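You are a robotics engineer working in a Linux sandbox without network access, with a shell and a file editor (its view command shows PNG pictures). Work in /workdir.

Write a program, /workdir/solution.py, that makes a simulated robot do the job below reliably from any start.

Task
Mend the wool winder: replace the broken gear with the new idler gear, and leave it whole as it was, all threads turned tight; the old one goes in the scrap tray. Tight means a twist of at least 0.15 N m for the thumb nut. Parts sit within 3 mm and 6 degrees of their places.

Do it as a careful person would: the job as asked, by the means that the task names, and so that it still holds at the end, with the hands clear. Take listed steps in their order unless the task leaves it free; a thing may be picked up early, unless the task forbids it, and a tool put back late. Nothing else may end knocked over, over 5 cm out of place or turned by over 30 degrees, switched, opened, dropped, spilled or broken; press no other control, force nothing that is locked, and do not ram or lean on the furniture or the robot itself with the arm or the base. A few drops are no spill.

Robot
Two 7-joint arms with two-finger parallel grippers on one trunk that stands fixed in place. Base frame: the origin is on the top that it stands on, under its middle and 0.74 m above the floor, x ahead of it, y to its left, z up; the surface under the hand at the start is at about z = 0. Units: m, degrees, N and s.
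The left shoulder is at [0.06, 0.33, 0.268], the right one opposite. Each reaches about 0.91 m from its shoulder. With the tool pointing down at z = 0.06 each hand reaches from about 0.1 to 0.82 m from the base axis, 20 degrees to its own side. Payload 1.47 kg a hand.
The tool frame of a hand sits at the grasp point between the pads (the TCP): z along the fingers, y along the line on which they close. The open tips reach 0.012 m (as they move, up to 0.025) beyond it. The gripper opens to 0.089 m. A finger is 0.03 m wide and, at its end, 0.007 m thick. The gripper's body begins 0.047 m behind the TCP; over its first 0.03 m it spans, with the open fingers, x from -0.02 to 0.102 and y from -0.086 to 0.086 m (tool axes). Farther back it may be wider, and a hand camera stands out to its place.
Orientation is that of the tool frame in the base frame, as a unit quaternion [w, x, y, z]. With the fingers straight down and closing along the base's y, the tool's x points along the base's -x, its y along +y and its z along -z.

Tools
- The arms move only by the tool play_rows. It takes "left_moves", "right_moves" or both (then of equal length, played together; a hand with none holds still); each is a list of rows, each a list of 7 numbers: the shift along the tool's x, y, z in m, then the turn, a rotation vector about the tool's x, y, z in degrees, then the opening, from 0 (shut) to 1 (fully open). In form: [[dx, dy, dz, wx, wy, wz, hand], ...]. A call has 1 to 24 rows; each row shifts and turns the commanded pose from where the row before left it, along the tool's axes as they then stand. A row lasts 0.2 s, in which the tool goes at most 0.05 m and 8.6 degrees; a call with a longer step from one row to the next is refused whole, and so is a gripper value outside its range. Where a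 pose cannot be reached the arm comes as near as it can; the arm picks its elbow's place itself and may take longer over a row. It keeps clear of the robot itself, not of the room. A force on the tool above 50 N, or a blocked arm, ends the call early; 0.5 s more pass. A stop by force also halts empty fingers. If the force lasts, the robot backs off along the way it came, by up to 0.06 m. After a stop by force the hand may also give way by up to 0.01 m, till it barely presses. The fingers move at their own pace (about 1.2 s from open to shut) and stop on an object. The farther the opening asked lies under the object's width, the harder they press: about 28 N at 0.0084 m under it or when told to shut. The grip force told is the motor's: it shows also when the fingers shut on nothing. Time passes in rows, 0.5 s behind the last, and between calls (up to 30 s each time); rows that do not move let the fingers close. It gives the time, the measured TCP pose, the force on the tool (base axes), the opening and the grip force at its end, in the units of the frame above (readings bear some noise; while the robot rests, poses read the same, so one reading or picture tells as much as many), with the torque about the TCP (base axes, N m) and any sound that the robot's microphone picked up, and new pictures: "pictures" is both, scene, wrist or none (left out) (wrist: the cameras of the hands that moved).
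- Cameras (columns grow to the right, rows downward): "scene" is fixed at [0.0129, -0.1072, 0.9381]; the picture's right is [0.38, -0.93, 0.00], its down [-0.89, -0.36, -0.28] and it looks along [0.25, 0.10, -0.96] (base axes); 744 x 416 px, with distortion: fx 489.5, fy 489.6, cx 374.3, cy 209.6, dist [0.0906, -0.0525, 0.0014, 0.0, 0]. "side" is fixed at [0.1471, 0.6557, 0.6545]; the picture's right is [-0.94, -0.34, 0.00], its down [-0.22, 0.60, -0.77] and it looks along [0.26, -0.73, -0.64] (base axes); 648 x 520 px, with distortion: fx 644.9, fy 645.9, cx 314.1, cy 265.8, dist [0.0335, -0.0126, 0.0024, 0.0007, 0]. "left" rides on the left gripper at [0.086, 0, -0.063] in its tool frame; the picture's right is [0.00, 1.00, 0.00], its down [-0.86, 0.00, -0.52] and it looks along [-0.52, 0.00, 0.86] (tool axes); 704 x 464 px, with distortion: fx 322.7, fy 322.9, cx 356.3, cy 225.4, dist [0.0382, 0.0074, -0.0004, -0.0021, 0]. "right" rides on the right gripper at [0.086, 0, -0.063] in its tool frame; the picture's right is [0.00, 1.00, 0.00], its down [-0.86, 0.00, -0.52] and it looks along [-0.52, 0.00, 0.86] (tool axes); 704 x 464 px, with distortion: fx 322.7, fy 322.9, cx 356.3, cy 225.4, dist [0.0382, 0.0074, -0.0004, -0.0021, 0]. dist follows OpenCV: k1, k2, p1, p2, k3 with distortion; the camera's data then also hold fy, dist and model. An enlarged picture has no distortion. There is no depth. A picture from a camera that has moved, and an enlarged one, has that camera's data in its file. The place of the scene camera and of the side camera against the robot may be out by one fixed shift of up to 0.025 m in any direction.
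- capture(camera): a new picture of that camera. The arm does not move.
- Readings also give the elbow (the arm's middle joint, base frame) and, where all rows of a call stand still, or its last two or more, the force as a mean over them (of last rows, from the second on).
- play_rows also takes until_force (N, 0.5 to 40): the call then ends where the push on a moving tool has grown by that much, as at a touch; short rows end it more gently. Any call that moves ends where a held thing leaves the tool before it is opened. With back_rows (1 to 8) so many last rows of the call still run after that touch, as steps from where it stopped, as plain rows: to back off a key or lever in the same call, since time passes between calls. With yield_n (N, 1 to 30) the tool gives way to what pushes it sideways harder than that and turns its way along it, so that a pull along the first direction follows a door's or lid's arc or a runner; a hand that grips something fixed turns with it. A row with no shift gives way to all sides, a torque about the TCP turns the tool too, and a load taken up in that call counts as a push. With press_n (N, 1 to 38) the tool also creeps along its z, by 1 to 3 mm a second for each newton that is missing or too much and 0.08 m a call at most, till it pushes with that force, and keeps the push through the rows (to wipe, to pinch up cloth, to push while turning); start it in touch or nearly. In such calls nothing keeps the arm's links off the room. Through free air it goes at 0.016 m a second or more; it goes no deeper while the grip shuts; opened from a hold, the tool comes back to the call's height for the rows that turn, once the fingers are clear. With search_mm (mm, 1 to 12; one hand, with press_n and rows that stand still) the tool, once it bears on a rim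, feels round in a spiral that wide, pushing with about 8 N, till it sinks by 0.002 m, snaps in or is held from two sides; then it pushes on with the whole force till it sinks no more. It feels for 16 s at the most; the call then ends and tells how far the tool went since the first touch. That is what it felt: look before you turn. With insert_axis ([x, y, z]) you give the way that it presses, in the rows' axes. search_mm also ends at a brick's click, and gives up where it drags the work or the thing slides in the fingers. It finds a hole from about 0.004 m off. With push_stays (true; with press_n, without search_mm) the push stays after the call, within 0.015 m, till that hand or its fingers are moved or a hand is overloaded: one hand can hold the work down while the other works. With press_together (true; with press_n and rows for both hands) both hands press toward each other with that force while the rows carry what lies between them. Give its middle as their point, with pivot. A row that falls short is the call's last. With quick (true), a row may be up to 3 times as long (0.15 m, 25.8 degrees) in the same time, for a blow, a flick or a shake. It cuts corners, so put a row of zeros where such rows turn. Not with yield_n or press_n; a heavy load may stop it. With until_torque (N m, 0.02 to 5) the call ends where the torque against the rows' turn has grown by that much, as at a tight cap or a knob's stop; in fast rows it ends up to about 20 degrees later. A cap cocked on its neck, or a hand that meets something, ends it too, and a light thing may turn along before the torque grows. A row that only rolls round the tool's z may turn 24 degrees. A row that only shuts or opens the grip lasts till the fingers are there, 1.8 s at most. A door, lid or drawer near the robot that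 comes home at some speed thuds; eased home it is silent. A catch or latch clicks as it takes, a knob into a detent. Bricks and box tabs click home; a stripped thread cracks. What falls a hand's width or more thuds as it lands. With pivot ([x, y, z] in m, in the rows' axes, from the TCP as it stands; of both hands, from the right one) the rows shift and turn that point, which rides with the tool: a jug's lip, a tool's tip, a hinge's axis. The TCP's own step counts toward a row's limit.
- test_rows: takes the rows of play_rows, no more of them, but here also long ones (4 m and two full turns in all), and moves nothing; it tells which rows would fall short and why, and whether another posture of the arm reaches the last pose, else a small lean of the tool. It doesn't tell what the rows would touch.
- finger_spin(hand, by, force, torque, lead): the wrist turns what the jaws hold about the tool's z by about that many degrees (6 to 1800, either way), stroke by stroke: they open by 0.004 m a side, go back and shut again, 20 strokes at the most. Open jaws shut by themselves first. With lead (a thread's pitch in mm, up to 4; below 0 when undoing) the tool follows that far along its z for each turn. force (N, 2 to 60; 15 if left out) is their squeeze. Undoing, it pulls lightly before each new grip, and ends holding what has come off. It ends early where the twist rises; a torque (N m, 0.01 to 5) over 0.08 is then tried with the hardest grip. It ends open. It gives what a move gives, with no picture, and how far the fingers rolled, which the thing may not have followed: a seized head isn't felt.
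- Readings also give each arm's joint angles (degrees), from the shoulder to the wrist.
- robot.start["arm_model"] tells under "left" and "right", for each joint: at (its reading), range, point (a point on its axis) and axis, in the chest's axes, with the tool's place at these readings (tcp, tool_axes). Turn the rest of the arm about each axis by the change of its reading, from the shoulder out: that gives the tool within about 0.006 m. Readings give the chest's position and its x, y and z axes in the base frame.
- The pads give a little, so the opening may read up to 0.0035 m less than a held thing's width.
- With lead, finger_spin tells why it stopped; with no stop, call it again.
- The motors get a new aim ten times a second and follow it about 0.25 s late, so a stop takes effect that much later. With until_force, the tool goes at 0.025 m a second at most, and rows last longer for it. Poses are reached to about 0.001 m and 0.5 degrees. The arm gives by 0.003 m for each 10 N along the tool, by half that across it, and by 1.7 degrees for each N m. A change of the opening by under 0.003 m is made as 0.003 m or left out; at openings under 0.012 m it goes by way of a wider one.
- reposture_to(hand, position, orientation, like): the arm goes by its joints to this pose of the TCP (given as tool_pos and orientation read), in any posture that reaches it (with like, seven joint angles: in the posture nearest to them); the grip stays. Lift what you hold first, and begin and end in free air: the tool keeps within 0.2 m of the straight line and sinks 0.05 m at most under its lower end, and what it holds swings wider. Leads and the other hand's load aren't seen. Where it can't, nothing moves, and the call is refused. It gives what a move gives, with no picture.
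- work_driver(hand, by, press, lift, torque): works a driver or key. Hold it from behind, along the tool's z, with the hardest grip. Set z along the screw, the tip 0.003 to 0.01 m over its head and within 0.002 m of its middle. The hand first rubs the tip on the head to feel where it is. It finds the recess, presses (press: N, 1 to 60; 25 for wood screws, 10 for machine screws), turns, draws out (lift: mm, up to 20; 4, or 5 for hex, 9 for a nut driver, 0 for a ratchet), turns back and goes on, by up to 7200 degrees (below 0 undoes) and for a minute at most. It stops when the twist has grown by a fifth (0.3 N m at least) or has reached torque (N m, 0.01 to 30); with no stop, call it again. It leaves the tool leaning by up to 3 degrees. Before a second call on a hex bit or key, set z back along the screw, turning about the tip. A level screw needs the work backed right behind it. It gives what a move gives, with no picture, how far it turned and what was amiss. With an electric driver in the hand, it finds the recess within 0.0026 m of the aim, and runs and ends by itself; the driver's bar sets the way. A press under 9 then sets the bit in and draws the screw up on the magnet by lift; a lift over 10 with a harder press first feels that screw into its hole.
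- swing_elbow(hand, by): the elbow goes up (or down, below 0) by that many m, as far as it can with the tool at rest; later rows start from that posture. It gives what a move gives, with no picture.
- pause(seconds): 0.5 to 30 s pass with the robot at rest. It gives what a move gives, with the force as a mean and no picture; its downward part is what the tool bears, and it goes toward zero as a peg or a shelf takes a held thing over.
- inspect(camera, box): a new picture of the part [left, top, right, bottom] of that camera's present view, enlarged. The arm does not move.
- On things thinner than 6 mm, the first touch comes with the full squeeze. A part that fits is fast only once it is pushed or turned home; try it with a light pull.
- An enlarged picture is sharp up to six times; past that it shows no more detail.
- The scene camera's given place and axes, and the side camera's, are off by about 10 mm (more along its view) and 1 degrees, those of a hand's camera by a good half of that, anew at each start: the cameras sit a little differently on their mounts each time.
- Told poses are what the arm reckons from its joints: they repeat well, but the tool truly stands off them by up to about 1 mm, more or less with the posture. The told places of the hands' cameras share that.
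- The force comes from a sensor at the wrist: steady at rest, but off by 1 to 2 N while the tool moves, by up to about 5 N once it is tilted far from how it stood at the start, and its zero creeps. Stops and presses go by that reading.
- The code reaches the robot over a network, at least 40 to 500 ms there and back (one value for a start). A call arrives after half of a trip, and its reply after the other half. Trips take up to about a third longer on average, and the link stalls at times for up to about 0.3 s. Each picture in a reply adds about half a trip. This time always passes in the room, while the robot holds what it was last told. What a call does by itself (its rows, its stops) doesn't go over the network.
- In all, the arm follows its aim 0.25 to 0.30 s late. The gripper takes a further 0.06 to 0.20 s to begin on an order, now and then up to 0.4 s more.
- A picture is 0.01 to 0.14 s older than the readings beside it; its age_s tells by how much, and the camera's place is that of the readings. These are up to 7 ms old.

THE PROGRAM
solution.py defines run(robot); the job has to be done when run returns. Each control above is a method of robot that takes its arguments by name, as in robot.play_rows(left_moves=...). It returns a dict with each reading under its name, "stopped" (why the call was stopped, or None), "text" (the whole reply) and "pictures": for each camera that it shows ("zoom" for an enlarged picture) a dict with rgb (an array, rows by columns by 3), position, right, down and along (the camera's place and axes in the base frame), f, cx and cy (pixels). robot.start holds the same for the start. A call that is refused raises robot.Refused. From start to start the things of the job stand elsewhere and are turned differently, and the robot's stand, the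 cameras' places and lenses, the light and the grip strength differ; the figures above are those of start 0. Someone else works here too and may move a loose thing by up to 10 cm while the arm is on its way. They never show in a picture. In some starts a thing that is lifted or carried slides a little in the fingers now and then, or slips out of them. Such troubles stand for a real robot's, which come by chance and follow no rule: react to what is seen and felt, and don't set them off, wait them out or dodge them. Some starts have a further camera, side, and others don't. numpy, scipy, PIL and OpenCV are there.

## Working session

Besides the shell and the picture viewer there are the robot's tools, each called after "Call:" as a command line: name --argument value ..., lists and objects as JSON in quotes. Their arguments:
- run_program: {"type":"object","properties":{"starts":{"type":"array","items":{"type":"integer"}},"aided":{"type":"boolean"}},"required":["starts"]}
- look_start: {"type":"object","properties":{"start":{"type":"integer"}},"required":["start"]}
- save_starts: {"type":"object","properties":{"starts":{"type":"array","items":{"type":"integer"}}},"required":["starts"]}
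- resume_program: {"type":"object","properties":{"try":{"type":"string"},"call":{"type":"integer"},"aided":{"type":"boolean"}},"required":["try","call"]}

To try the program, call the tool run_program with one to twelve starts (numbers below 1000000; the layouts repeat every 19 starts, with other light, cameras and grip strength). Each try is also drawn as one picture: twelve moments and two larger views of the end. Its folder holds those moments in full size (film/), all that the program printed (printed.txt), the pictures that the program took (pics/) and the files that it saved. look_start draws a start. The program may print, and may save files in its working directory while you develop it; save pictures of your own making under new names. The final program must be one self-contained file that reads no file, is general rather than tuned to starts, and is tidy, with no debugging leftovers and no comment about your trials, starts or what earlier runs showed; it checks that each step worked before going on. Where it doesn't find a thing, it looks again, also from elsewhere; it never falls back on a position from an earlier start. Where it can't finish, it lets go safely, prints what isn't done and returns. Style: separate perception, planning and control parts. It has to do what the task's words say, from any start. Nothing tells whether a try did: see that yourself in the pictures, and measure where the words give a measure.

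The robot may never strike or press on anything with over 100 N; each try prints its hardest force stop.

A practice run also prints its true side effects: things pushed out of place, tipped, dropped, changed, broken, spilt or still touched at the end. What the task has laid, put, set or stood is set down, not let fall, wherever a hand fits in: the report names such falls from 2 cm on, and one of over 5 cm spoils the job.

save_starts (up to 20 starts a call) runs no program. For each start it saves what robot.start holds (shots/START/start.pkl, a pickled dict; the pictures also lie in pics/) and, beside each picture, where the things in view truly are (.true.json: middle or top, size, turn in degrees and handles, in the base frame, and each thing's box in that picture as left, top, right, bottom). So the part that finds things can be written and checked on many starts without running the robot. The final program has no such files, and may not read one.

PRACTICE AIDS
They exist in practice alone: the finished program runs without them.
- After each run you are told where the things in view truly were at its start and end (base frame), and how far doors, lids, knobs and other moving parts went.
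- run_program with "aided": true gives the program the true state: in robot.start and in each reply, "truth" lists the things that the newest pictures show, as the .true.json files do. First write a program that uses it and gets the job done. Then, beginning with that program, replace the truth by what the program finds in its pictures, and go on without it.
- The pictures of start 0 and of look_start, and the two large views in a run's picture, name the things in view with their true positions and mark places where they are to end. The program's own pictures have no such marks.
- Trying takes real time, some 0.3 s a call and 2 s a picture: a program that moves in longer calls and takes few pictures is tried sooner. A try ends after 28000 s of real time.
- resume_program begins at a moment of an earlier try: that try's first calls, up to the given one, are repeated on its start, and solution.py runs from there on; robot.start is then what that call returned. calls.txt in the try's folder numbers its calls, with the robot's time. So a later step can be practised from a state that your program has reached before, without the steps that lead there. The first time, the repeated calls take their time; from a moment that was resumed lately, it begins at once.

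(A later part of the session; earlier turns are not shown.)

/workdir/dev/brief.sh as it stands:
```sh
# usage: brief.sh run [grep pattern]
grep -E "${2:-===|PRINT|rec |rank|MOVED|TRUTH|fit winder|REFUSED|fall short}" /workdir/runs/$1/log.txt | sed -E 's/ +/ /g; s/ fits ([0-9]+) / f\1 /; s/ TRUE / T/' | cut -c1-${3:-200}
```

Call:
run_program --starts '[5,6,7,8,9,10,11,17,4,14,16,2]' --aided true

```text
start 5: the program ran to its end; ended at 693 s after 362 calls; force stops 0; side effects: none; picture: runs/032_start5/film.png
truly, at the start (base frame, m): drive gear middle [0.265, 0.045, 0.043], turned -90.0 degrees; idler gear middle [0.278, 0.18, 0.006], turned -167.0 degrees; bridge plate middle [0.265, 0.009, 0.036], turned -90.0 degrees; thumb nut middle [0.265, -0.003, 0.048], turned -90.0 degrees; crank middle [0.265, 0.058, 0.077], turned -90.0 degrees; winding cone middle [0.265, -0.043, 0.104], turned -90.0 degrees; broken gear middle [0.265, -0.003, 0.024], turned -90.0 degrees; dish top [0.162, -0.181, 0.004], turned -117.0 degrees; wool winder leaflet middle [0.484, -0.014, 0.133], turned -96.0 degrees; finial middle [0.255, 0.34, 0.015], turned 180.0 degrees; scrap tray middle [0.162, -0.181, 0.009], turned -117.0 degrees; bust section middle [0.308, 0.45, 0.04], turned -100.0 degrees
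truly, at the end (base frame, m): drive gear middle [0.265, 0.045, 0.043], turned -90.0 degrees; idler gear middle [0.265, -0.003, 0.024], turned -130.0 degrees; bridge plate middle [0.265, 0.009, 0.036], turned -90.0 degrees; thumb nut middle [0.265, -0.003, 0.047], turned 109.0 degrees; crank middle [0.265, 0.058, 0.077], turned -90.0 degrees; winding cone middle [0.265, -0.043, 0.104], turned -91.0 degrees; broken gear middle [0.163, -0.181, 0.01], turned -150.0 degrees; dish top [0.162, -0.181, 0.004], turned -117.0 degrees; bust section middle [0.308, 0.45, 0.04], turned -100.0 degrees; dress form foot middle [0.235, 0.6, 0.013], turned -90.0 degrees; padded arm middle [0.174, 0.484, 0.007], turned -86.0 degrees; dress form leaflet middle [0.524, 0.6, 0.133], turned -90.0 degrees; padded arm middle [0.172, 0.404, 0.007], turned -93.0 degrees; finial middle [0.255, 0.34, 0.015], turned 180.0 degrees; hip section middle [0.285, 0.74, 0.023], turned -78.0 degrees
#172 Setback: the scrap tray was moved.
#311 Setback: the crank stops 9 mm above its seat.
DONE 362 calls

start 6: the program ran to its end; ended at 620 s after 319 calls; force stops 0; side effects: none; picture: runs/032_start6/film.png
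truly, at the start (base frame, m): drive gear middle [0.315, -0.005, 0.043], turned -90.0 degrees; idler gear middle [0.191, 0.174, 0.006], turned -99.0 degrees; bridge plate middle [0.315, -0.041, 0.036], turned -90.0 degrees; thumb nut middle [0.315, -0.053, 0.048], turned -90.0 degrees; crank middle [0.315, 0.008, 0.077], turned -90.0 degrees; winding cone middle [0.315, -0.093, 0.104], turned -90.0 degrees; broken gear middle [0.315, -0.053, 0.024], turned -90.0 degrees; dish top [0.178, -0.152, 0.004], turned -53.0 degrees; wool winder leaflet middle [0.531, 0.003, 0.133], turned -82.0 degrees; scrap tray middle [0.178, -0.152, 0.009], turned -53.0 degrees; finial middle [0.305, 0.29, 0.015], turned 180.0 degrees; bust section middle [0.358, 0.4, 0.04], turned -100.0 degrees
truly, at the end (base frame, m): drive gear middle [0.315, -0.005, 0.043], turned -91.0 degrees; spindle gear middle [0.315, -0.089, 0.042], turned -91.0 degrees; idler gear middle [0.315, -0.053, 0.024], turned -70.0 degrees; bridge plate middle [0.315, -0.042, 0.036], turned -90.0 degrees; thumb nut middle [0.315, -0.053, 0.047], turned -14.0 degrees; crank middle [0.315, 0.008, 0.077], turned -90.0 degrees; winding cone middle [0.315, -0.093, 0.104], turned -91.0 degrees; broken gear middle [0.18, -0.153, 0.01], turned -150.0 degrees; dish top [0.178, -0.152, 0.004], turned -53.0 degrees; bust section middle [0.358, 0.4, 0.04], turned -100.0 degrees; padded arm middle [0.223, 0.434, 0.007], turned -86.0 degrees; padded arm middle [0.222, 0.354, 0.007], turned -93.0 degrees; dress form leaflet middle [0.574, 0.55, 0.133], turned -90.0 degrees; finial middle [0.305, 0.29, 0.015], turned 180.0 degrees
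DONE 319 calls

start 7: the program ran to its end; ended at 983 s after 454 calls; force stops 0; side effects: none; picture: runs/032_start7/film.png
truly, at the start (base frame, m): drive gear middle [0.315, 0.045, 0.043], turned -90.0 degrees; spindle gear middle [0.315, -0.039, 0.042], turned -90.0 degrees; idler gear middle [0.286, 0.208, 0.006], turned -130.0 degrees; bridge plate middle [0.315, 0.009, 0.036], turned -90.0 degrees; thumb nut middle [0.315, -0.003, 0.048], turned -90.0 degrees; crank middle [0.315, 0.058, 0.077], turned -90.0 degrees; winding cone middle [0.315, -0.043, 0.104], turned -90.0 degrees; broken gear middle [0.315, -0.003, 0.024], turned -90.0 degrees; dish top [0.258, -0.268, 0.004], turned -85.0 degrees; wool winder leaflet middle [0.526, -0.048, 0.133], turned -93.0 degrees; finial middle [0.305, 0.34, 0.015], turned 180.0 degrees; scrap tray middle [0.258, -0.268, 0.009], turned -85.0 degrees; bust section middle [0.358, 0.45, 0.04], turned -100.0 degrees; padded arm middle [0.222, 0.404, 0.007], turned -93.0 degrees
truly, at the end (base frame, m): drive gear middle [0.315, 0.045, 0.043], turned -90.0 degrees; spindle gear middle [0.315, -0.039, 0.042], turned -90.0 degrees; idler gear middle [0.315, -0.003, 0.024], turned -110.0 degrees; bridge plate middle [0.316, 0.009, 0.036], turned -90.0 degrees; thumb nut middle [0.315, -0.003, 0.054], turned -17.0 degrees; crank middle [0.21, -0.005, 0.019], turned -90.0 degrees; winding cone middle [0.137, 0.079, 0.048], turned -135.0 degrees; broken gear middle [0.26, -0.268, 0.01], turned -135.0 degrees; dish top [0.258, -0.268, 0.004], turned -85.0 degrees; bust section middle [0.358, 0.45, 0.04], turned -100.0 degrees; padded arm middle [0.224, 0.484, 0.007], turned -86.0 degrees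; dress form foot middle [0.285, 0.6, 0.013], turned -90.0 degrees; padded arm middle [0.222, 0.404, 0.007], turned -93.0 degrees; finial middle [0.305, 0.34, 0.015], turned 180.0 degrees; dress form leaflet middle [0.574, 0.6, 0.133], turned -90.0 degrees; hip section middle [0.335, 0.74, 0.023], turned -78.0 degrees
#211 Setback: the thumb nut stops 2 mm above its seat.
#238 Setback: the thumb nut stops 2 mm above its seat.
#263 Setback: the thumb nut stops 2 mm above its seat.
#358 Setback: the thumb nut doesn't get tight.
#410 Setback: the thumb nut stops 5 mm above its seat.
#420 Setback: the thumb nut stops 3 mm above its seat.
#449 Setback: the thumb nut stops 2 mm above its seat.
GAVE UP at fit the thumb nut
#454 Setback: the right hand fell short of its goal.

start 8: the program ran to its end; ended at 721 s after 264 calls; force stops 0; side effects: none; picture: runs/032_start8/film.png
truly, at the start (base frame, m): drive gear middle [0.315, 0.095, 0.043], turned -90.0 degrees; idler gear middle [0.068, 0.189, 0.006], turned 30.0 degrees; bridge plate middle [0.315, 0.059, 0.036], turned -90.0 degrees; thumb nut middle [0.315, 0.047, 0.048], turned -90.0 degrees; crank middle [0.315, 0.108, 0.077], turned -90.0 degrees; winding cone middle [0.315, 0.007, 0.104], turned -90.0 degrees; broken gear middle [0.315, 0.047, 0.024], turned -90.0 degrees; dish top [0.238, -0.181, 0.004], turned -86.0 degrees; wool winder leaflet middle [0.487, 0.084, 0.133], turned -90.0 degrees; finial middle [0.305, 0.39, 0.015], turned 180.0 degrees; scrap tray middle [0.238, -0.181, 0.009], turned -86.0 degrees
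truly, at the end (base frame, m): drive gear middle [0.315, 0.095, 0.043], turned -90.0 degrees; spindle gear middle [0.315, 0.011, 0.042], turned -90.0 degrees; idler gear middle [0.068, 0.189, 0.006], turned 30.0 degrees; bridge plate middle [0.315, 0.059, 0.036], turned -90.0 degrees; thumb nut middle [0.315, 0.047, 0.048], turned -90.0 degrees; crank middle [0.138, -0.035, 0.01], turned 68.0 degrees; winding cone middle [0.149, 0.018, 0.048], turned -135.0 degrees; broken gear middle [0.315, 0.047, 0.024], turned -90.0 degrees; dish top [0.238, -0.181, 0.004], turned -86.0 degrees; bust section middle [0.358, 0.5, 0.04], turned -100.0 degrees; padded arm middle [0.224, 0.534, 0.007], turned -86.0 degrees; padded arm middle [0.222, 0.454, 0.007], turned -93.0 degrees; finial middle [0.305, 0.39, 0.015], turned 180.0 degrees; dress form foot middle [0.285, 0.65, 0.013], turned -90.0 degrees
#55 Setback: the crank slipped out of the fingers.
#76 Setback: no hand can get at the crank.
#122 Setback: no hand can get at the crank.
#161 Setback: no hand can get at the crank.
#194 Setback: no hand can get at the crank.
#212 Setback: no hand can get at the crank.
#261 Setback: no hand can get at the crank.
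GAVE UP at take off the crank

start 9: the program ran to its end; ended at 1938 s after 795 calls; force stops 0; side effects: none; picture: runs/032_start9/film.png
truly, at the start (base frame, m): drive gear middle [0.315, 0.095, 0.043], turned -90.0 degrees; idler gear middle [0.198, 0.182, 0.006], turned 51.0 degrees; bridge plate middle [0.315, 0.059, 0.036], turned -90.0 degrees; thumb nut middle [0.315, 0.047, 0.048], turned -90.0 degrees; crank middle [0.315, 0.109, 0.077], turned -90.0 degrees; winding cone middle [0.315, 0.007, 0.104], turned -90.0 degrees; broken gear middle [0.315, 0.047, 0.024], turned -90.0 degrees; dish top [0.246, -0.152, 0.004], turned -86.0 degrees; wool winder leaflet middle [0.542, 0.025, 0.133], turned -81.0 degrees; finial middle [0.305, 0.39, 0.015], turned -180.0 degrees; bust section middle [0.358, 0.5, 0.04], turned -100.0 degrees; padded arm middle [0.222, 0.454, 0.007], turned -93.0 degrees
truly, at the end (base frame, m): drive gear middle [0.315, 0.095, 0.043], turned -88.0 degrees; spindle gear middle [0.315, 0.011, 0.042], turned -78.0 degrees; idler gear middle [0.315, 0.047, 0.024], turned 105.0 degrees; bridge plate middle [0.315, 0.058, 0.036], turned -91.0 degrees; thumb nut middle [0.315, 0.047, 0.049], turned -180.0 degrees; crank middle [0.378, -0.149, 0.019], turned -90.0 degrees; winding cone middle [0.15, 0.018, 0.048], turned -135.0 degrees; broken gear middle [0.248, -0.15, 0.01], turned -90.0 degrees; dish top [0.246, -0.152, 0.004], turned -86.0 degrees; bust section middle [0.358, 0.5, 0.04], turned -100.0 degrees; padded arm middle [0.223, 0.534, 0.007], turned -86.0 degrees; padded arm middle [0.222, 0.454, 0.007], turned -93.0 degrees; finial middle [0.305, 0.39, 0.015], turned -180.0 degrees;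 dress form foot middle [0.285, 0.65, 0.013], turned -90.0 degrees
#274 Setback: the thumb nut doesn't get tight.
#375 Setback: the thumb nut doesn't get tight.
#472 Setback: the thumb nut doesn't get tight.
#577 Setback: the thumb nut doesn't get tight.
#586 Setback: the thumb nut has moved.
#684 Setback: the thumb nut doesn't get tight.
#789 Setback: the thumb nut doesn't get tight.
GAVE UP at fit the thumb nut

start 10: the program ran to its end; ended at 632 s after 339 calls; force stops 0; side effects: none; picture: runs/032_start10/film.png
truly, at the start (base frame, m): drive gear middle [0.365, -0.005, 0.043], turned -90.0 degrees; idler gear middle [0.423, 0.091, 0.006], turned -148.0 degrees; bridge plate middle [0.365, -0.041, 0.036], turned -90.0 degrees; thumb nut middle [0.365, -0.053, 0.048], turned -90.0 degrees; crank middle [0.365, 0.008, 0.077], turned -90.0 degrees; winding cone middle [0.365, -0.093, 0.104], turned -90.0 degrees; broken gear middle [0.365, -0.053, 0.024], turned -90.0 degrees; dish top [0.228, -0.204, 0.004], turned -59.0 degrees; wool winder leaflet middle [0.6, -0.07, 0.133], turned -93.0 degrees; scrap tray middle [0.228, -0.204, 0.009], turned -59.0 degrees
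truly, at the end (base frame, m): drive gear middle [0.365, -0.005, 0.043], turned -90.0 degrees; idler gear middle [0.365, -0.053, 0.024], turned -130.0 degrees; bridge plate middle [0.365, -0.041, 0.036], turned -90.0 degrees; thumb nut middle [0.365, -0.053, 0.047], turned 81.0 degrees; crank middle [0.365, 0.008, 0.077], turned -90.0 degrees; winding cone middle [0.365, -0.093, 0.104], turned -90.0 degrees; broken gear middle [0.227, -0.204, 0.01], turned 165.0 degrees; dish top [0.227, -0.204, 0.004], turned -59.0 degrees; dress form foot middle [0.335, 0.55, 0.013], turned -90.0 degrees; padded arm middle [0.273, 0.434, 0.007], turned -86.0 degrees; bust section middle [0.408, 0.4, 0.04], turned -100.0 degrees; waist section middle [0.265, 0.68, 0.013], turned -105.0 degrees; padded arm middle [0.272, 0.354, 0.007], turned -93.0 degrees; hip section middle [0.385, 0.69, 0.023], turned -78.0 degrees; square pole middle [0.395, 0.8, 0.12], turned -90.0 degrees
#120 Setback: the thumb nut slipped out of the fingers.
DONE 339 calls

start 11: the program ran to its end; ended at 1205 s after 599 calls; force stops 0; side effects: none; picture: runs/032_start11/film.png
truly, at the start (base frame, m): drive gear middle [0.365, 0.145, 0.043], turned -90.0 degrees; idler gear middle [0.222, 0.164, 0.006], turned -121.0 degrees; bridge plate middle [0.365, 0.109, 0.036], turned -90.0 degrees; thumb nut middle [0.365, 0.097, 0.048], turned -90.0 degrees; crank middle [0.365, 0.158, 0.077], turned -90.0 degrees; winding cone middle [0.365, 0.057, 0.104], turned -90.0 degrees; broken gear middle [0.365, 0.097, 0.024], turned -90.0 degrees; dish top [0.251, -0.128, 0.004], turned -72.0 degrees; wool winder leaflet middle [0.518, 0.164, 0.133], turned -87.0 degrees; finial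 middle [0.355, 0.44, 0.015], turned 180.0 degrees; scrap tray middle [0.251, -0.128, 0.009], turned -72.0 degrees; padded arm middle [0.272, 0.504, 0.007], turned -93.0 degrees; bust section middle [0.408, 0.55, 0.04], turned -100.0 degrees; padded arm middle [0.274, 0.584, 0.007], turned -86.0 degrees
truly, at the end (base frame, m): drive gear middle [0.365, 0.145, 0.043], turned -90.0 degrees; spindle gear middle [0.365, 0.061, 0.042], turned -85.0 degrees; idler gear middle [0.365, 0.097, 0.024], turned -70.0 degrees; bridge plate middle [0.365, 0.108, 0.036], turned -91.0 degrees; thumb nut middle [0.365, 0.097, 0.053], turned -31.0 degrees; crank middle [0.257, 0.043, 0.019], turned -89.0 degrees; winding cone middle [0.438, -0.127, 0.048], turned -90.0 degrees; broken gear middle [0.254, -0.127, 0.01], turned -120.0 degrees; dish top [0.251, -0.128, 0.004], turned -72.0 degrees; padded arm middle [0.272, 0.504, 0.007], turned -93.0 degrees; bust section middle [0.408, 0.55, 0.04], turned -100.0 degrees; padded arm middle [0.274, 0.584, 0.007], turned -86.0 degrees; finial middle [0.355, 0.44, 0.015], turned 180.0 degrees; dress form foot middle [0.335, 0.7, 0.013], turned -90.0 degrees
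#275 Setback: the thumb nut doesn't get tight.
#388 Setback: the thumb nut doesn't get tight.
#390 Setback: the right hand is caught.
#490 Setback: the thumb nut doesn't get tight.
#492 Setback: the right hand is caught.
#592 Setback: the thumb nut doesn't get tight.
#594 Setback: the right hand is caught.
GAVE UP at fit the thumb nut

start 17: the program ran to its end; ended at 681 s after 314 calls; force stops 0; side effects: none; picture: runs/032_start17/film.png
truly, at the start (base frame, m): drive gear middle [0.365, 0.045, 0.043], turned -90.0 degrees; spindle gear middle [0.365, -0.039, 0.042], turned -90.0 degrees; idler gear middle [0.207, 0.064, 0.006], turned -148.0 degrees; bridge plate middle [0.365, 0.009, 0.036], turned -90.0 degrees; thumb nut middle [0.365, -0.003, 0.048], turned -90.0 degrees; crank middle [0.365, 0.059, 0.077], turned -90.0 degrees; winding cone middle [0.365, -0.043, 0.104], turned -90.0 degrees; broken gear middle [0.365, -0.003, 0.024], turned -90.0 degrees; dish top [0.244, -0.138, 0.004], turned -96.0 degrees; wool winder leaflet middle [0.579, 0.1, 0.133], turned -90.0 degrees; scrap tray middle [0.244, -0.138, 0.009], turned -96.0 degrees; finial middle [0.355, 0.34, 0.015], turned -180.0 degrees
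truly, at the end (base frame, m): drive gear middle [0.365, 0.045, 0.043], turned -90.0 degrees; spindle gear middle [0.365, -0.038, 0.042], turned -91.0 degrees; idler gear middle [0.365, -0.003, 0.024], turned -130.0 degrees; bridge plate middle [0.365, 0.01, 0.036], turned -90.0 degrees; thumb nut middle [0.365, -0.003, 0.047], turned -3.0 degrees; crank middle [0.365, 0.059, 0.077], turned -90.0 degrees; winding cone middle [0.365, -0.043, 0.104], turned -91.0 degrees; broken gear middle [0.244, -0.137, 0.01], turned -90.0 degrees; dish top [0.244, -0.138, 0.004], turned -96.0 degrees; padded arm middle [0.273, 0.484, 0.007], turned -86.0 degrees; bust section middle [0.408, 0.45, 0.04], turned -100.0 degrees; dress form foot middle [0.335, 0.6, 0.013], turned -90.0 degrees; padded arm middle [0.272, 0.404, 0.007], turned -93.0 degrees; finial middle [0.355, 0.34, 0.015], turned -180.0 degrees; waist section middle [0.265, 0.73, 0.013], turned -105.0 degrees
DONE 314 calls

start 4: the program ran to its end; ended at 716 s after 371 calls; force stops 0; side effects: none; picture: runs/032_start4/film.png
truly, at the start (base frame, m): drive gear middle [0.265, -0.055, 0.043], turned -90.0 degrees; spindle gear middle [0.265, -0.139, 0.042], turned -90.0 degrees; idler gear middle [0.07, 0.084, 0.006], turned 139.0 degrees; bridge plate middle [0.265, -0.091, 0.036], turned -90.0 degrees; thumb nut middle [0.265, -0.103, 0.048], turned -90.0 degrees; crank middle [0.265, -0.042, 0.077], turned -90.0 degrees; winding cone middle [0.265, -0.143, 0.104], turned -90.0 degrees; broken gear middle [0.265, -0.103, 0.024], turned -90.0 degrees; dish top [0.201, -0.347, 0.004], turned -56.0 degrees; wool winder leaflet middle [0.468, -0.05, 0.133], turned -102.0 degrees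; scrap tray middle [0.201, -0.347, 0.009], turned -56.0 degrees
truly, at the end (base frame, m): drive gear middle [0.265, -0.055, 0.043], turned -91.0 degrees; spindle gear middle [0.265, -0.139, 0.042], turned -90.0 degrees; idler gear middle [0.265, -0.103, 0.024], turned 70.0 degrees; bridge plate middle [0.265, -0.092, 0.036], turned -90.0 degrees; thumb nut middle [0.265, -0.103, 0.047], turned 40.0 degrees; crank middle [0.265, -0.042, 0.077], turned -91.0 degrees; winding cone middle [0.265, -0.143, 0.104], turned -90.0 degrees; broken gear middle [0.203, -0.35, 0.01], turned 165.0 degrees; dish top [0.201, -0.347, 0.004], turned -56.0 degrees; dress form foot middle [0.235, 0.5, 0.013], turned -90.0 degrees; hip section middle [0.285, 0.64, 0.023], turned -78.0 degrees; dress form leaflet middle [0.524, 0.5, 0.133], turned -90.0 degrees; bust section middle [0.308, 0.35, 0.04], turned -100.0 degrees; waist section middle [0.165, 0.63, 0.013], turned -105.0 degrees; padded arm middle [0.173, 0.384, 0.007], turned -86.0 degrees; scrap tray middle [0.201, -0.347, 0.009], turned -56.0 degrees
#306 Setback: the right hand fell short of its goal.
DONE 371 calls

start 14: the program ran to its end; ended at 674 s after 338 calls; force stops 0; side effects: none; picture: runs/032_start14/film.png
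truly, at the start (base frame, m): drive gear middle [0.215, 0.095, 0.043], turned -90.0 degrees; idler gear middle [0.124, 0.026, 0.006], turned 90.0 degrees; bridge plate middle [0.215, 0.059, 0.036], turned -90.0 degrees; thumb nut middle [0.215, 0.047, 0.048], turned -90.0 degrees; crank middle [0.215, 0.109, 0.077], turned -90.0 degrees; winding cone middle [0.215, 0.007, 0.104], turned -90.0 degrees; broken gear middle [0.215, 0.047, 0.024], turned -90.0 degrees; dish top [0.227, -0.226, 0.004], turned -75.0 degrees; wool winder leaflet middle [0.426, 0.068, 0.133], turned -83.0 degrees; scrap tray middle [0.227, -0.226, 0.009], turned -75.0 degrees; finial middle [0.205, 0.39, 0.015], turned -180.0 degrees
truly, at the end (base frame, m): drive gear middle [0.215, 0.095, 0.043], turned -90.0 degrees; idler gear middle [0.215, 0.047, 0.024], turned 130.0 degrees; bridge plate middle [0.215, 0.06, 0.036], turned -90.0 degrees; thumb nut middle [0.215, 0.047, 0.047], turned -9.0 degrees; crank middle [0.215, 0.109, 0.077], turned -90.0 degrees; winding cone middle [0.215, 0.007, 0.104], turned -90.0 degrees; broken gear middle [0.227, -0.228, 0.01], turned -165.0 degrees; dish top [0.227, -0.226, 0.004], turned -75.0 degrees; bust section middle [0.258, 0.5, 0.04], turned -100.0 degrees; dress form leaflet middle [0.474, 0.65, 0.133], turned -90.0 degrees; dress form foot middle [0.185, 0.65, 0.013], turned -90.0 degrees
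DONE 338 calls

start 16: the program ran to its end; ended at 1019 s after 497 calls; force stops 0; side effects: none; picture: runs/032_start16/film.png
truly, at the start (base frame, m): drive gear middle [0.365, 0.045, 0.043], turned -90.0 degrees; idler gear middle [0.087, 0.125, 0.006], turned -125.0 degrees; bridge plate middle [0.365, 0.009, 0.036], turned -90.0 degrees; thumb nut middle [0.365, -0.003, 0.048], turned -90.0 degrees; crank middle [0.365, 0.058, 0.077], turned -90.0 degrees; winding cone middle [0.365, -0.043, 0.104], turned -90.0 degrees; broken gear middle [0.365, -0.003, 0.024], turned -90.0 degrees; dish top [0.269, -0.151, 0.004], turned -76.0 degrees; wool winder leaflet middle [0.565, -0.085, 0.133], turned -100.0 degrees; scrap tray middle [0.269, -0.151, 0.009], turned -76.0 degrees; finial middle [0.355, 0.34, 0.015], turned 180.0 degrees; padded arm middle [0.272, 0.404, 0.007], turned -93.0 degrees
truly, at the end (base frame, m): drive gear middle [0.365, 0.045, 0.043], turned -91.0 degrees; idler gear middle [0.365, -0.003, 0.024], turned -50.0 degrees; bridge plate middle [0.365, 0.01, 0.036], turned -90.0 degrees; thumb nut middle [0.365, -0.003, 0.047], turned 49.0 degrees; crank middle [0.365, 0.059, 0.077], turned -91.0 degrees; winding cone middle [0.365, -0.043, 0.104], turned -91.0 degrees; broken gear middle [0.269, -0.151, 0.01], turned -120.0 degrees; dish top [0.269, -0.151, 0.004], turned -76.0 degrees; padded arm middle [0.274, 0.484, 0.007], turned -86.0 degrees; bust section middle [0.408, 0.45, 0.04], turned -100.0 degrees; dress form foot middle [0.335, 0.6, 0.013], turned -90.0 degrees; padded arm middle [0.272, 0.404, 0.007], turned -93.0 degrees; finial middle [0.355, 0.34, 0.015], turned 180.0 degrees; waist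 section middle [0.265, 0.73, 0.013], turned -105.0 degrees
#291 Setback: the thumb nut doesn't get tight.
#445 Setback: the cone stops 13 mm above its seat.
#455 Setback: the cone stops 3 mm above its seat.
DONE 497 calls

start 2: the program ran to its end; ended at 788 s after 336 calls; force stops 0; side effects: none; picture: runs/032_start2/film.png
truly, at the start (base frame, m): drive gear middle [0.365, -0.005, 0.043], turned -90.0 degrees; spindle gear middle [0.365, -0.089, 0.042], turned -90.0 degrees; idler gear middle [0.441, 0.041, 0.006], turned -99.0 degrees; bridge plate middle [0.365, -0.041, 0.036], turned -90.0 degrees; thumb nut middle [0.365, -0.053, 0.048], turned -90.0 degrees; crank middle [0.365, 0.008, 0.077], turned -90.0 degrees; winding cone middle [0.365, -0.093, 0.104], turned -90.0 degrees; broken gear middle [0.365, -0.053, 0.024], turned -90.0 degrees; dish top [0.37, -0.308, 0.004], turned -58.0 degrees; wool winder leaflet middle [0.617, -0.079, 0.133], turned -94.0 degrees; finial middle [0.355, 0.29, 0.015], turned 180.0 degrees; scrap tray middle [0.37, -0.308, 0.009], turned -58.0 degrees
truly, at the end (base frame, m): drive gear middle [0.365, -0.005, 0.043], turned -90.0 degrees; spindle gear middle [0.365, -0.089, 0.042], turned -90.0 degrees; idler gear middle [0.365, -0.053, 0.024], turned 170.0 degrees; bridge plate middle [0.365, -0.041, 0.036], turned -90.0 degrees; thumb nut middle [0.365, -0.053, 0.047], turned 38.0 degrees; crank middle [0.365, 0.008, 0.077], turned -90.0 degrees; winding cone middle [0.365, -0.093, 0.104], turned -90.0 degrees; broken gear middle [0.37, -0.308, 0.01], turned -179.0 degrees; dish top [0.37, -0.308, 0.004], turned -58.0 degrees; dress form foot middle [0.335, 0.55, 0.013],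 turned -90.0 degrees; padded arm middle [0.273, 0.434, 0.007], turned -86.0 degrees; bust section middle [0.408, 0.4, 0.04], turned -100.0 degrees; padded arm middle [0.272, 0.354, 0.007], turned -93.0 degrees
#203 Setback: the thumb nut slipped out of the fingers.
DONE 336 calls
```

```bash
cd /workdir; awk '/=== step 8/{f=1} f' runs/032_start9/log.txt | sed -E 's/ +/ /g; s/ fits ([0-9]+) / f\1 /' | cut -c1-190 | head -75
```

```text
=== step 8 fit the thumb nut call 193 real 820 cpu 11
 rank 201 of 864 ('r (211.45 76.96 29.03 | -0.0 -0.0 -112.2) pen 0.0 str 0.0', (-1, 0)) 0.2s
#194 fit/take_upright/take/pick_up/approach/travel/reaches test_rows every row is in reach
#195 443s fit/take_upright/take/pick_up/approach/travel/go r (211.80 76.20 89.10 | -0.2 0.1 -111.9) F [-0.2 0. 1.4] Tz 0.010 w 38.4/0 j3 51 j7 9
#196 fit/take_upright/take/pick_up/confirm/look inspect right [287, 166, 435, 264]
 rec thumb nut OK (211.65 76.67 0.00 | 0.0 0.0 45.2) d [ 0.21 -0.29 0. -0. 0. -0.17] score 0.79 n 176 tint 0.98 f1 0.0s mid [211.65 76.67 6.95] TRUE [211. 78. 7.] yaw -33.0 tilt 0
#197 448s fit/take_upright/take/pick_up/come_down/go r (211.60 76.30 28.30 | -0.1 -0.1 -112.0) F [-0.2 0.2 1.2] Tz -0.010 w 38.4/0 j3 42 j7 20
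#198 fit/take_upright/take/pick_up/confirm/look inspect right [264, 232, 459, 360]
 rec thumb nut OK (211.14 76.51 0.00 | -0.0 0.0 45.2) d [-0.51 -0.17 0. -0. 0. -0.18] score 0.75 n 163 tint 1.00 f1 0.0s mid [211.14 76.51 6.95] TRUE [211. 78. 7.] yaw -33.0 tilt 0
#199 450s fit/take_upright/take/pick_up/close_on/set_opening r (211.50 76.30 28.40 | -0.1 -0.1 -112.0) F [-0.4 0.3 1.1] Tz 0.010 w 23.6/25 j3 42 j7 20
#200 452s fit/take_upright/take/pick_up/lift r (211.10 76.00 43.10 | -0.1 -0.1 -112.0) F [0. 0.1 0.5] Tz -0.010 w 23.6/25 j3 44 j7 18
 rank 30 of 72 ('r (316.08 46.08 69.00 | -0.1 -0.1 -92.3) pen 0.8 str 0.0', '') 0.0s
#201 fit/approach/travel/reaches test_rows every row is in reach
#202 455s fit/approach/travel/go r (316.60 46.60 104.60 | -0.2 -0.2 -92.3) F [-0.3 -0.3 0.7] Tz 0.000 w 23.6/26 j3 47 j7 -23
#203 fit/sight_load/look inspect right [268, 236, 453, 358]
 rec thumb nut OK (317.48 47.21 77.26 | 0.1 0.0 65.1) d [0.95 0.59 1.06 0.07 0.01 0. ] score 0.83 n 130 tint 0.86 f1 0.0s mid [317.5 47.21 84.21] TRUE [317. 48. 83.] yaw -14.0 tilt 0
#204 fit/sight_winder/_view_of_seat/look inspect right [166, 83, 558, 341]
 fit winder (316.16 45.99 -0.03 | 0.0 0.1 90.1) score 0.78 n 487 mount 
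#205 458s fit/go r (314.90 45.60 100.20 | -0.2 -0.2 -92.3) F [-0.1 0. 0.8] Tz 0.000 w 23.6/25 j3 47 j7 -23
#206 459s fit r (315.10 45.20 90.40 | -0.2 -0.2 -92.4) F [ 0. -0.2 -0.2] Tz 0.000 w 23.6/25 j3 46 j7 -22
#207 463s fit/feel_down r (315.00 45.30 75.20 | -0.2 -0.2 -92.3) F [0.1 0.1 0.8] Tz 0.030 w 23.2/26 j3 46 j7 -19 TOUCH
#208 466s fit/start r (313.90 46.20 75.00 | -0.2 -0.4 -137.5) F [-3.9 -0.9 3.7] Tz 0.020 w 23.2/26 j3 39 j7 24
#209 468s fit/start/_comes_up/lift r (313.90 46.10 75.00 | -0.3 -0.4 -137.5) F [-1. 0.3 0.1] Tz -0.020 w 23.2/26 j3 39 j7 23 TOUCH
#210 469s fit/start/_comes_up r (313.90 46.10 75.00 | -0.3 -0.4 -137.3) F [-2.7 0.1 0.9] Tz -0.010 w 23.2/26 j3 39 j7 23
#211 470s fit/start/set_opening r (314.50 45.80 75.10 | 0.4 -0.0 -137.3) F [-0.1 -0.1 0.2] Tz 0.000 w 33.5/0 j3 38 j7 24
#212 473s fit/start/go r (316.70 46.10 75.80 | -0.4 0.1 -90.2) F [-0.4 -0.1 0.1] Tz 0.000 w 33.5/0 j3 46 j7 -22
#213 474s fit/run_down/_two_strokes/_reach_back r (316.70 46.00 75.90 | -0.4 0.1 -90.2) F [-0.3 -0.1 0.2] Tz 0.000 w 33.5/0 j3 46 j7 -22
#214 481s fit/run_down/_two_strokes r (314.10 46.10 75.80 | -0.6 -0.4 -135.0) F [-4.3 -2.8 2.7] Tz 0.020 w 23.2/25 j3 38 j7 20
#215 483s fit/run_down/_two_strokes/_reach_back r (314.10 46.10 75.80 | -0.5 -0.4 -135.2) F [0. 0.1 0. ] Tz 0.010 w 33.5/0 j3 38 j7 20
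#216 491s fit/run_down/_two_strokes r (313.50 45.30 74.90 | -0.5 -0.9 -134.3) F [-9.2 -2.7 2.9] Tz 0.040 w 23.2/25 j3 37 j7 19
#217 493s fit/run_down/_two_strokes/_reach_back r (313.40 45.30 74.90 | -0.4 -1.0 -134.3) F [ 0. 0. -0.1] Tz 0.010 w 33.5/0 j3 37 j7 19
#218 500s fit/run_down/_two_strokes r (313.90 45.50 74.20 | -0.4 -1.3 -134.8) F [-11.3 -3.5 2.2] Tz 0.010 w 23.6/26 j3 35 j7 19
#219 502s fit/run_down/_two_strokes/_reach_back r (313.80 45.50 74.10 | -0.4 -1.3 -134.8) F [ 0.3 -0.2 0.1] Tz -0.010 w 33.5/0 j3 35 j7 19
#220 509s fit/run_down/_two_strokes r (313.20 45.20 73.50 | -0.6 -1.6 -134.5) F [-17.6 -6.7 5.3] Tz 0.050 w 23.2/27 j3 34 j7 18
#221 511s fit/run_down/_two_strokes/_reach_back r (313.20 45.20 73.40 | -0.6 -1.6 -134.5) F [0.2 0.1 0.1] Tz 0.000 w 33.5/0 j3 34 j7 18
#222 518s fit/run_down/_two_strokes r (315.20 46.90 73.20 | -0.7 -1.8 -135.0) F [-18.4 -4.3 3.4] Tz 0.010 w 23.2/25 j3 33 j7 18
#223 520s fit/run_down/_two_strokes/_reach_back r (315.10 46.90 73.10 | -0.7 -1.8 -135.0) F [ 0. -0.4 0.6] Tz 0.000 w 33.5/0 j3 33 j7 18
#224 526s fit/run_down/_two_strokes r (315.40 47.10 73.00 | -0.7 -1.6 -135.0) F [-19.4 -4.5 3.1] Tz 0.020 w 23.2/24 j3 32 j7 18
#225 528s fit/run_down/_two_strokes/_reach_back r (315.30 47.20 73.00 | -0.7 -1.6 -135.0) F [-0.1 -0.3 0.3] Tz 0.000 w 33.5/0 j3 32 j7 18
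#226 535s fit/run_down/_two_strokes r (314.50 45.90 72.20 | -1.0 -1.7 -134.9) F [-22.5 -3. 1.8] Tz 0.040 w 23.2/26 j3 30 j7 17
#227 537s fit/run_down/_two_strokes/_reach_back r (314.40 45.90 72.10 | -1.0 -1.7 -135.1) F [ 0.1 -0.3 0.2] Tz 0.000 w 33.5/0 j3 30 j7 17
#228 544s fit/run_down/_two_strokes r (315.00 46.50 71.70 | -0.8 -1.9 -134.9) F [-22.8 -1.8 0.2] Tz 0.030 w 23.2/25 j3 28 j7 17
#229 546s fit/run_down/_two_strokes/_reach_back r (314.90 46.60 71.70 | -0.8 -1.9 -135.1) F [0.1 0.1 0.2] Tz 0.000 w 33.2/0 j3 28 j7 17
#230 552s fit/run_down/_two_strokes r (315.40 46.80 71.50 | -0.9 -1.9 -134.4) F [-24.6 0.4 0.5] Tz 0.010 w 23.2/24 j3 27 j7 16
#231 554s fit/run_down/_two_strokes/_reach_back r (315.30 46.90 71.50 | -1.0 -1.7 -134.4) F [ 0.2 -0.1 0.3] Tz 0.000 w 33.2/0 j3 27 j7 16
#232 561s fit/run_down/_two_strokes r (315.30 47.00 71.10 | -0.8 -1.6 -134.7) F [-26.1 1.7 0.4] Tz 0.020 w 23.2/23 j3 26 j7 16
#233 563s fit/run_down/_reach_back r (315.10 47.10 71.00 | -0.9 -1.8 -134.8) F [0. 0. 0.4] Tz 0.000 w 33.2/0 j3 26 j7 16
#234 566s fit/run_down r (329.60 41.10 73.30 | -1.0 0.1 -46.1) F [-6.6 -5.4 0.2] Tz 0.090 w 34.8/4 j3 38 j7 -70
#235 567s fit/run_down r (326.10 37.50 73.40 | -2.4 0.4 -45.3) F [-5.1 -4.4 3.8] Tz 0.120 w 23.2/24 j3 38 j7 -71 stopped in row 1 (right hand): the torque grew by the amount asked; the comma
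#236 570s fit/tighten/_reach_back r (326.50 38.50 73.90 | -2.1 0.5 -45.3) F [0.5 2.6 0. ] Tz -0.020 w 33.2/0 j3 38 j7 -71
#237 571s fit/tighten r (317.30 46.40 68.90 | -1.6 0.3 -45.3) F [0. 0.1 0.2] Tz 0.000 w 33.5/0 j3 38 j7 -69
#238 573s fit/tighten/set_opening r (316.70 46.00 68.80 | -1.7 0.4 -45.3) F [-1.8 -2.1 0.9] Tz 0.000 w 23.2/24 j3 38 j7 -69
#239 575s fit/tighten r (316.50 45.80 68.80 | -1.7 0.4 -51.0) F [-1.8 -3.2 1.4] Tz 0.030 w 23.2/24 j3 37 j7 -64
#240 576s fit/tighten r (316.40 45.60 68.80 | -1.7 0.4 -57.0) F [-2.5 -2.8 1.2] Tz 0.030 w 23.2/25 j3 36 j7 -58
#241 578s fit/tighten r (316.20 45.60 68.80 | -1.6 -0.0 -63.2) F [-2.2 -3.3 0.9] Tz 0.030 w 23.2/24 j3 35 j7 -52
#242 579s fit/tighten r (316.10 45.30 68.80 | -1.6 -0.1 -69.2) F [-4.4 -4.3 2.5] Tz 0.040 w 23.2/24 j3 35 j7 -46
#243 581s fit/tighten r (315.90 45.20 68.80 | -1.6 -0.2 -74.9) F [-4. -5.2 2.3] Tz 0.030 w 23.2/24 j3 34 j7 -41
#244 582s fit/tighten r (315.70 45.30 68.80 | -1.4 -0.8 -81.1) F [-3.8 -4.3 1.9] Tz 0.030 w 23.2/24 j3 33 j7 -35
#245 584s fit/tighten r (315.40 45.30 68.80 | -1.5 -0.9 -86.8) F [-3.5 -4.6 2.1] Tz 0.030 w 23.2/25 j3 32 j7 -30
#246 586s fit/tighten r (315.20 45.30 68.80 | -1.5 -1.1 -92.8) F [-4.1 -4.3 2.4] Tz 0.020 w 23.2/24 j3 31 j7 -24
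#247 587s fit/tighten r (315.00 45.40 68.80 | -1.4 -1.5 -98.9) F [-3.8 -4.6 1.2] Tz 0.020 w 23.2/25 j3 30 j7 -18
#248 589s fit/tighten r (315.00 45.50 68.60 | -1.3 -1.5 -105.2) F [-5.3 -2.8 1. ] Tz 0.030 w 23.2/24 j3 29 j7 -12
#249 591s fit/tighten/_reach_back r (315.00 45.50 68.50 | -1.3 -1.5 -105.2) F [ 0. -0.2 0.1] Tz 0.000 w 33.2/0 j3 29 j7 -12
#250 593s fit/tighten r (319.00 47.30 70.30 | -1.7 0.5 -44.9) F [-0.1 -0.4 0.1] Tz 0.000 w 33.2/0 j3 38 j7 -69
#251 594s fit/tighten/set_opening r (317.20 45.70 69.50 | -2.0 0.5 -45.0) F [-2.1 -1.9 -0.3] Tz -0.010 w 23.2/25 j3 38 j7 -69
#252 596s fit/tighten r (317.10 45.50 69.50 | -2.0 0.5 -50.7) F [-2.8 -3.7 1. ] Tz 0.020 w 23.2/25 j3 37 j7 -64
#253 598s fit/tighten r (316.90 45.40 69.50 | -2.1 0.2 -56.6) F [-2.9 -2.1 0.2] Tz 0.020 w 23.2/25 j3 36 j7 -59
#254 599s fit/tighten r (316.70 45.30 69.50 | -2.2 0.0 -62.6) F [-4.2 -4.4 1.2] Tz 0.040 w 23.2/25 j3 35 j7 -53
#255 601s fit/tighten r (316.40 45.20 69.60 | -2.2 -0.1 -68.6) F [-4.6 -4.1 1. ] Tz 0.040 w 23.2/25 j3 35 j7 -48
#256 602s fit/tighten r (316.10 45.20 69.60 | -1.9 -0.7 -74.8) F [-3.9 -3.7 1. ] Tz 0.020 w 23.2/25 j3 34 j7 -41
#257 604s fit/tighten r (315.90 45.20 69.60 | -1.9 -0.8 -80.8) F [-4.3 -3.4 1.1] Tz 0.040 w 23.2/25 j3 33 j7 -35
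#258 606s fit/tighten r (315.60 45.10 69.50 | -1.7 -1.3 -86.5) F [-5.5 -5.3 2.6] Tz 0.040 w 23.2/25 j3 32 j7 -30
#259 607s fit/tighten r (315.40 45.10 69.50 | -1.7 -1.3 -92.5) F [-6.1 -5. 2.7] Tz 0.030 w 23.2/25 j3 31 j7 -24
#260 609s fit/tighten r (315.10 45.20 69.40 | -1.7 -1.6 -98.7) F [-5.1 -5.3 2.5] Tz 0.030 w 23.2/25 j3 30 j7 -18
#261 611s fit/tighten r (314.80 45.40 69.30 | -1.6 -1.7 -104.5) F [-6.2 -3.3 2.2] Tz 0.020 w 23.2/25 j3 29 j7 -13
```

```bash
cd /workdir; awk '/=== step 8/{f=1} f' runs/032_start7/log.txt | grep -vE "test_rows|inspect|rank|reach_back|two_strokes|tighten" | sed -E 's/ +/ /g; s/ fits ([0-9]+) / f\1 /; s/take_upright\/take\///; s/j3.*j7 -?[0-9]+//' | cut -c1-170 | head -62
```

```text
=== step 8 fit the thumb nut call 194 real 783 cpu 10
#196 418s fit/pick_up/approach/travel/go r (199.20 -90.60 88.60 | -0.3 -0.1 -120.1) F [-0.6 -0.1 1.3] Tz -0.020 w 40.3/0 
#197 419s fit/pick_up/approach/travel/raise_elbow r (199.20 -90.50 88.70 | -0.3 -0.1 -120.1) F [-0.3 -0.2 1.3] Tz -0.020 w 40.3/0  right hand out of reach, approached as 
 rec thumb nut OK (197.71 -90.98 0.00 | 0.0 0.0 134.6) d [-0.96 -1.32 0. -0. 0. -0.19] score 0.83 n 168 tint 0.99 f1 0.0s mid [197.71 -90.98 6.95] TRUE [198. -89. 7.] yaw
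#199 424s fit/pick_up/come_down/go r (197.60 -90.40 28.20 | 0.1 0.2 -120.0) F [-0.5 -0.1 1. ] Tz -0.020 w 40.3/0 
 rec thumb nut OK (197.23 -91.63 0.00 | 0.0 0.0 134.7) d [-0.48 -0.65 0. -0. 0. -0.16] score 0.72 n 169 tint 0.99 f1 0.0s mid [197.23 -91.63 6.95] TRUE [198. -89. 7.] yaw
#201 426s fit/pick_up/close_on/set_opening r (197.60 -90.40 28.40 | 0.2 0.3 -120.1) F [-0.5 0. 0.9] Tz -0.010 w 24.1/26 
#202 428s fit/pick_up/lift r (197.50 -90.80 44.00 | 0.2 0.3 -120.0) F [-0.6 -0.1 0.7] Tz -0.020 w 24.1/27 
#204 431s fit/approach/travel/go r (315.30 -2.30 102.90 | 0.1 0.1 -90.3) F [-0.1 -0.2 0.6] Tz -0.020 w 24.1/26 
 rec thumb nut OK (316.00 -0.82 77.00 | -0.7 -0.3 164.6) d [ 0.7 2.84 2.49 1. -0.01 0. ] score 0.86 n 133 tint 0.88 f1 0.0s mid [316.01 -0.91 83.95] TRUE [315. -2. 82.] y
 fit winder (316.02 -4.03 0.02 | 0.0 0.1 89.5) score 0.77 n 486 mount 
#207 433s fit/go r (315.10 -5.40 99.90 | 0.2 -0.4 -90.4) F [-0.4 -0.1 0.7] Tz -0.010 w 24.1/26 
#208 435s fit r (315.00 -5.20 88.30 | 0.2 -0.4 -90.4) F [-0.1 0. 0.3] Tz 0.000 w 24.1/26 
#209 438s fit/feel_down r (314.80 -4.70 75.20 | 0.3 -0.3 -90.4) F [-0.2 0.2 0.8] Tz 0.000 w 24.1/26  TOUCH
#210 440s fit/feel_down r (314.80 -4.70 75.20 | 0.3 -0.3 -90.4) F [-0.1 0.8 1. ] Tz 0.000 w 24.1/26  TOUCH
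#211 441s fit/feel_down r (314.80 -4.70 75.20 | 0.3 -0.3 -90.4) F [-0.1 0.6 0.9] Tz -0.010 w 24.1/26  TOUCH
PRINT Setback: the thumb nut stops 2 mm above its seat.
#212 443s back_off/lift r (314.90 -4.90 75.20 | 0.2 -0.4 -90.4) F [0. 0.1 0.9] Tz -0.020 w 24.1/26  TOUCH
#213 444s back_off/let_go r (314.90 -5.00 75.10 | 0.2 -0.4 -90.4) F [0.2 0.1 0.7] Tz -0.010 w 32.9/0 
#214 448s back_off/let_go/lift r (315.30 -4.40 135.30 | 0.2 -0.3 -90.4) F [0.2 0.1 0.5] Tz 0.000 w 32.9/0 
#216 454s fit/locate/find/overlook/approach/travel/go r (332.80 -5.90 362.10 | 0.3 22.1 172.1) F [-0.1 0.4 1.7] Tz -0.010 w 88.8/0 
#217 455s fit/locate/find/overlook/approach/travel/go r (332.70 -6.00 362.10 | 0.3 22.1 172.1) F [0. 0.4 1.7] Tz -0.010 w 88.8/0 
#218 456s fit/locate/find/overlook/approach/travel/raise_elbow r (332.30 -5.60 362.40 | 0.3 22.1 172.1) F [-0.3 0.6 1.8] Tz -0.010 w 88.8/0  right hand out of reach, appr
#219 fit/locate/find/overlook/look capture right 
 cand thumb nut [(305, -4, 0)] 0.1s
 rec thumb nut OK (314.46 -4.53 46.45 | -1.1 -0.0 -0.0) d [10.5 -1.16 46.45 -1.09 -0.04 -0.01] score 0.90 n 174 tint 0.68 f3 0.0s mid [314.45 -4.39 53.4 ] TRUE [315. -3. 
#222 464s fit/take_off/approach/travel/go r (314.10 -4.30 135.10 | 0.0 0.0 -89.8) F [0.3 0.1 0.1] Tz 0.000 w 39.6/0 
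 rec thumb nut OK (315.63 -2.58 49.22 | -0.6 -1.1 90.0) d [ 1.18 1.95 2.77 1.12 -0.59 0. ] score 0.79 n 166 tint 0.87 f1 0.0s mid [315.56 -2.71 56.17] TRUE [315. -3. 54.]
#224 468s fit/take_off/come_down/go r (315.50 -2.80 78.10 | 0.0 0.0 -90.3) F [0.2 0.1 0.3] Tz 0.000 w 39.6/0 
#227 479s fit/take_off/undo/_comes_up/lift r (315.80 -2.50 81.20 | 0.0 -0.0 -45.2) F [ 0.2 -0.3 -0.4] Tz 0.000 w 23.3/25 
#228 480s fit/take_off/close_on/set_opening r (315.80 -2.50 81.10 | -0.1 -0.0 -45.2) F [ 0.1 -0.2 -0.3] Tz 0.000 w 23.3/25 
#229 482s fit/take_off/lift r (315.40 -2.50 104.80 | 0.0 -0.0 -45.2) F [ 0.2 -0.3 -0.4] Tz 0.000 w 23.3/25 
#231 485s fit/approach/travel/go r (315.50 -3.90 105.00 | -0.2 -0.0 -90.2) F [ 0.1 -0.1 -0.3] Tz 0.000 w 23.3/25 
 rec thumb nut OK (315.93 -3.19 77.83 | 0.0 -1.1 89.8) d [ 0.49 0.69 1.76 1.02 -0.03 -0.01] score 0.87 n 122 tint 0.92 f1 0.0s mid [315.93 -3.32 84.78] TRUE [315. -4. 82.
 fit winder (315.80 -3.93 -0.03 | 0.0 0.1 89.5) score 0.79 n 492 mount 
#234 488s fit/go r (314.90 -4.00 100.20 | -0.5 -1.1 -90.6) F [0.1 0.4 0. ] Tz 0.000 w 23.3/25 
#235 489s fit r (315.20 -3.60 89.90 | -0.5 -1.1 -90.6) F [ 0. -0.2 -0.1] Tz 0.000 w 23.3/25 
#236 493s fit/feel_down r (315.00 -3.10 76.40 | -0.3 -1.0 -90.5) F [0.2 0.4 1. ] Tz 0.010 w 23.3/25  TOUCH
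#237 494s fit/feel_down r (315.00 -3.10 76.40 | -0.3 -1.0 -90.5) F [0. 0.8 1. ] Tz 0.020 w 23.3/25  TOUCH
#238 496s fit/feel_down r (314.90 -3.10 76.40 | -0.3 -1.0 -90.5) F [0.1 0.7 0.7] Tz 0.020 w 23.3/26  TOUCH
PRINT Setback: the thumb nut stops 2 mm above its seat.
#239 497s back_off/lift r (315.00 -3.20 76.80 | -0.3 -1.1 -90.6) F [ 0.1 -0.3 0.6] Tz 0.000 w 23.3/25  TOUCH
#240 499s back_off/let_go r (315.20 -4.30 76.20 | -0.3 -1.1 -90.6) F [ 0.2 -0. 0.4] Tz 0.000 w 32.6/0 
#241 502s back_off/let_go/lift r (315.30 -4.00 136.50 | -0.3 -1.0 -90.6) F [ 0.2 -0.3 0.2] Tz -0.010 w 32.6/0 
#243 506s fit/locate/find/overlook/approach/travel/go r (320.80 13.30 362.40 | 0.4 22.0 -107.6) F [ 0.1 -0.7 1.2] Tz -0.030 w 88.8/0 
#244 fit/locate/find/overlook/look capture right 
 cand thumb nut [(312, -13, 0)] 0.1s
 rec thumb nut OK (315.16 -3.85 47.49 | 1.4 0.1 -0.0) d [ 2.53 10.91 47.49 1.45 0.06 -0.01] score 0.91 n 178 tint 0.62 f3 0.1s mid [315.16 -4.03 54.43] TRUE [315. -4. 54.
#247 512s fit/take_off/approach/travel/go r (314.30 -3.10 136.50 | -0.2 0.2 -90.2) F [-0.3 -0.2 0.4] Tz -0.010 w 39.2/0 
 rec thumb nut OK (315.45 -2.94 49.83 | -0.6 4.3 90.0) d [ 0.29 0.91 2.34 -4.29 -0.58 -0.01] score 0.64 n 176 tint 0.75 f1 0.1s mid [315.38 -2.42 56.76] TRUE [315. -4. 54
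#249 516s fit/take_off/come_down/go r (315.10 -3.70 78.50 | -0.1 -0.2 -89.8) F [ 0. -0.2 0.6] Tz 0.000 w 39.2/0 
#252 527s fit/take_off/undo/_comes_up/lift r (315.50 -2.80 81.10 | -0.1 -0.0 -45.2) F [ 0. -0. -0.2] Tz -0.010 w 24.1/25 
#253 528s fit/take_off/close_on/set_opening r (315.50 -2.80 81.00 | -0.1 -0.0 -45.2) F [-0.1 -0.1 -0.3] Tz -0.010 w 24.1/25 
#254 530s fit/take_off/lift r (316.30 -2.70 104.90 | -0.1 -0.0 -45.2) F [ 0. 0.2 -0.1] Tz -0.010 w 24.1/25 
#256 534s fit/approach/travel/go r (314.00 -4.00 105.00 | -0.1 -0.1 -90.2) F [-0.4 0.1 -0.1] Tz 0.000 w 24.1/25 
 rec thumb nut OK (314.57 -3.25 77.61 | 0.1 -1.1 89.8) d [ 0.61 0.79 1.55 1.17 -0.02 -0. ] score 0.85 n 131 tint 0.91 f1 0.0s mid [314.58 -3.39 84.56] TRUE [314. -4. 82.]
 fit winder (315.87 -3.80 -0.07 | 0.0 0.1 89.5) score 0.79 n 492 mount 
#259 536s fit/go r (315.50 -3.80 100.00 | 0.1 -1.1 -90.6) F [-0.4 -0.3 -0.2] Tz 0.000 w 24.1/24 
#260 537s fit r (315.90 -3.70 90.50 | 0.1 -1.1 -90.6) F [-0.1 0.2 0.4] Tz 0.010 w 24.1/24 
#261 541s fit/feel_down r (315.00 -3.30 76.80 | 0.1 -1.1 -90.6) F [-0.3 0.9 0.7] Tz 0.020 w 23.7/24  TOUCH
#262 542s fit/feel_down r (315.00 -3.40 76.80 | 0.1 -1.1 -90.6) F [-0.2 1. 0.8] Tz 0.010 w 23.7/24  TOUCH
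#263 544s fit/feel_down r (315.00 -3.40 76.80 | 0.2 -1.1 -90.6) F [-0.4 1.1 1.1] Tz 0.010 w 23.7/24  TOUCH
```

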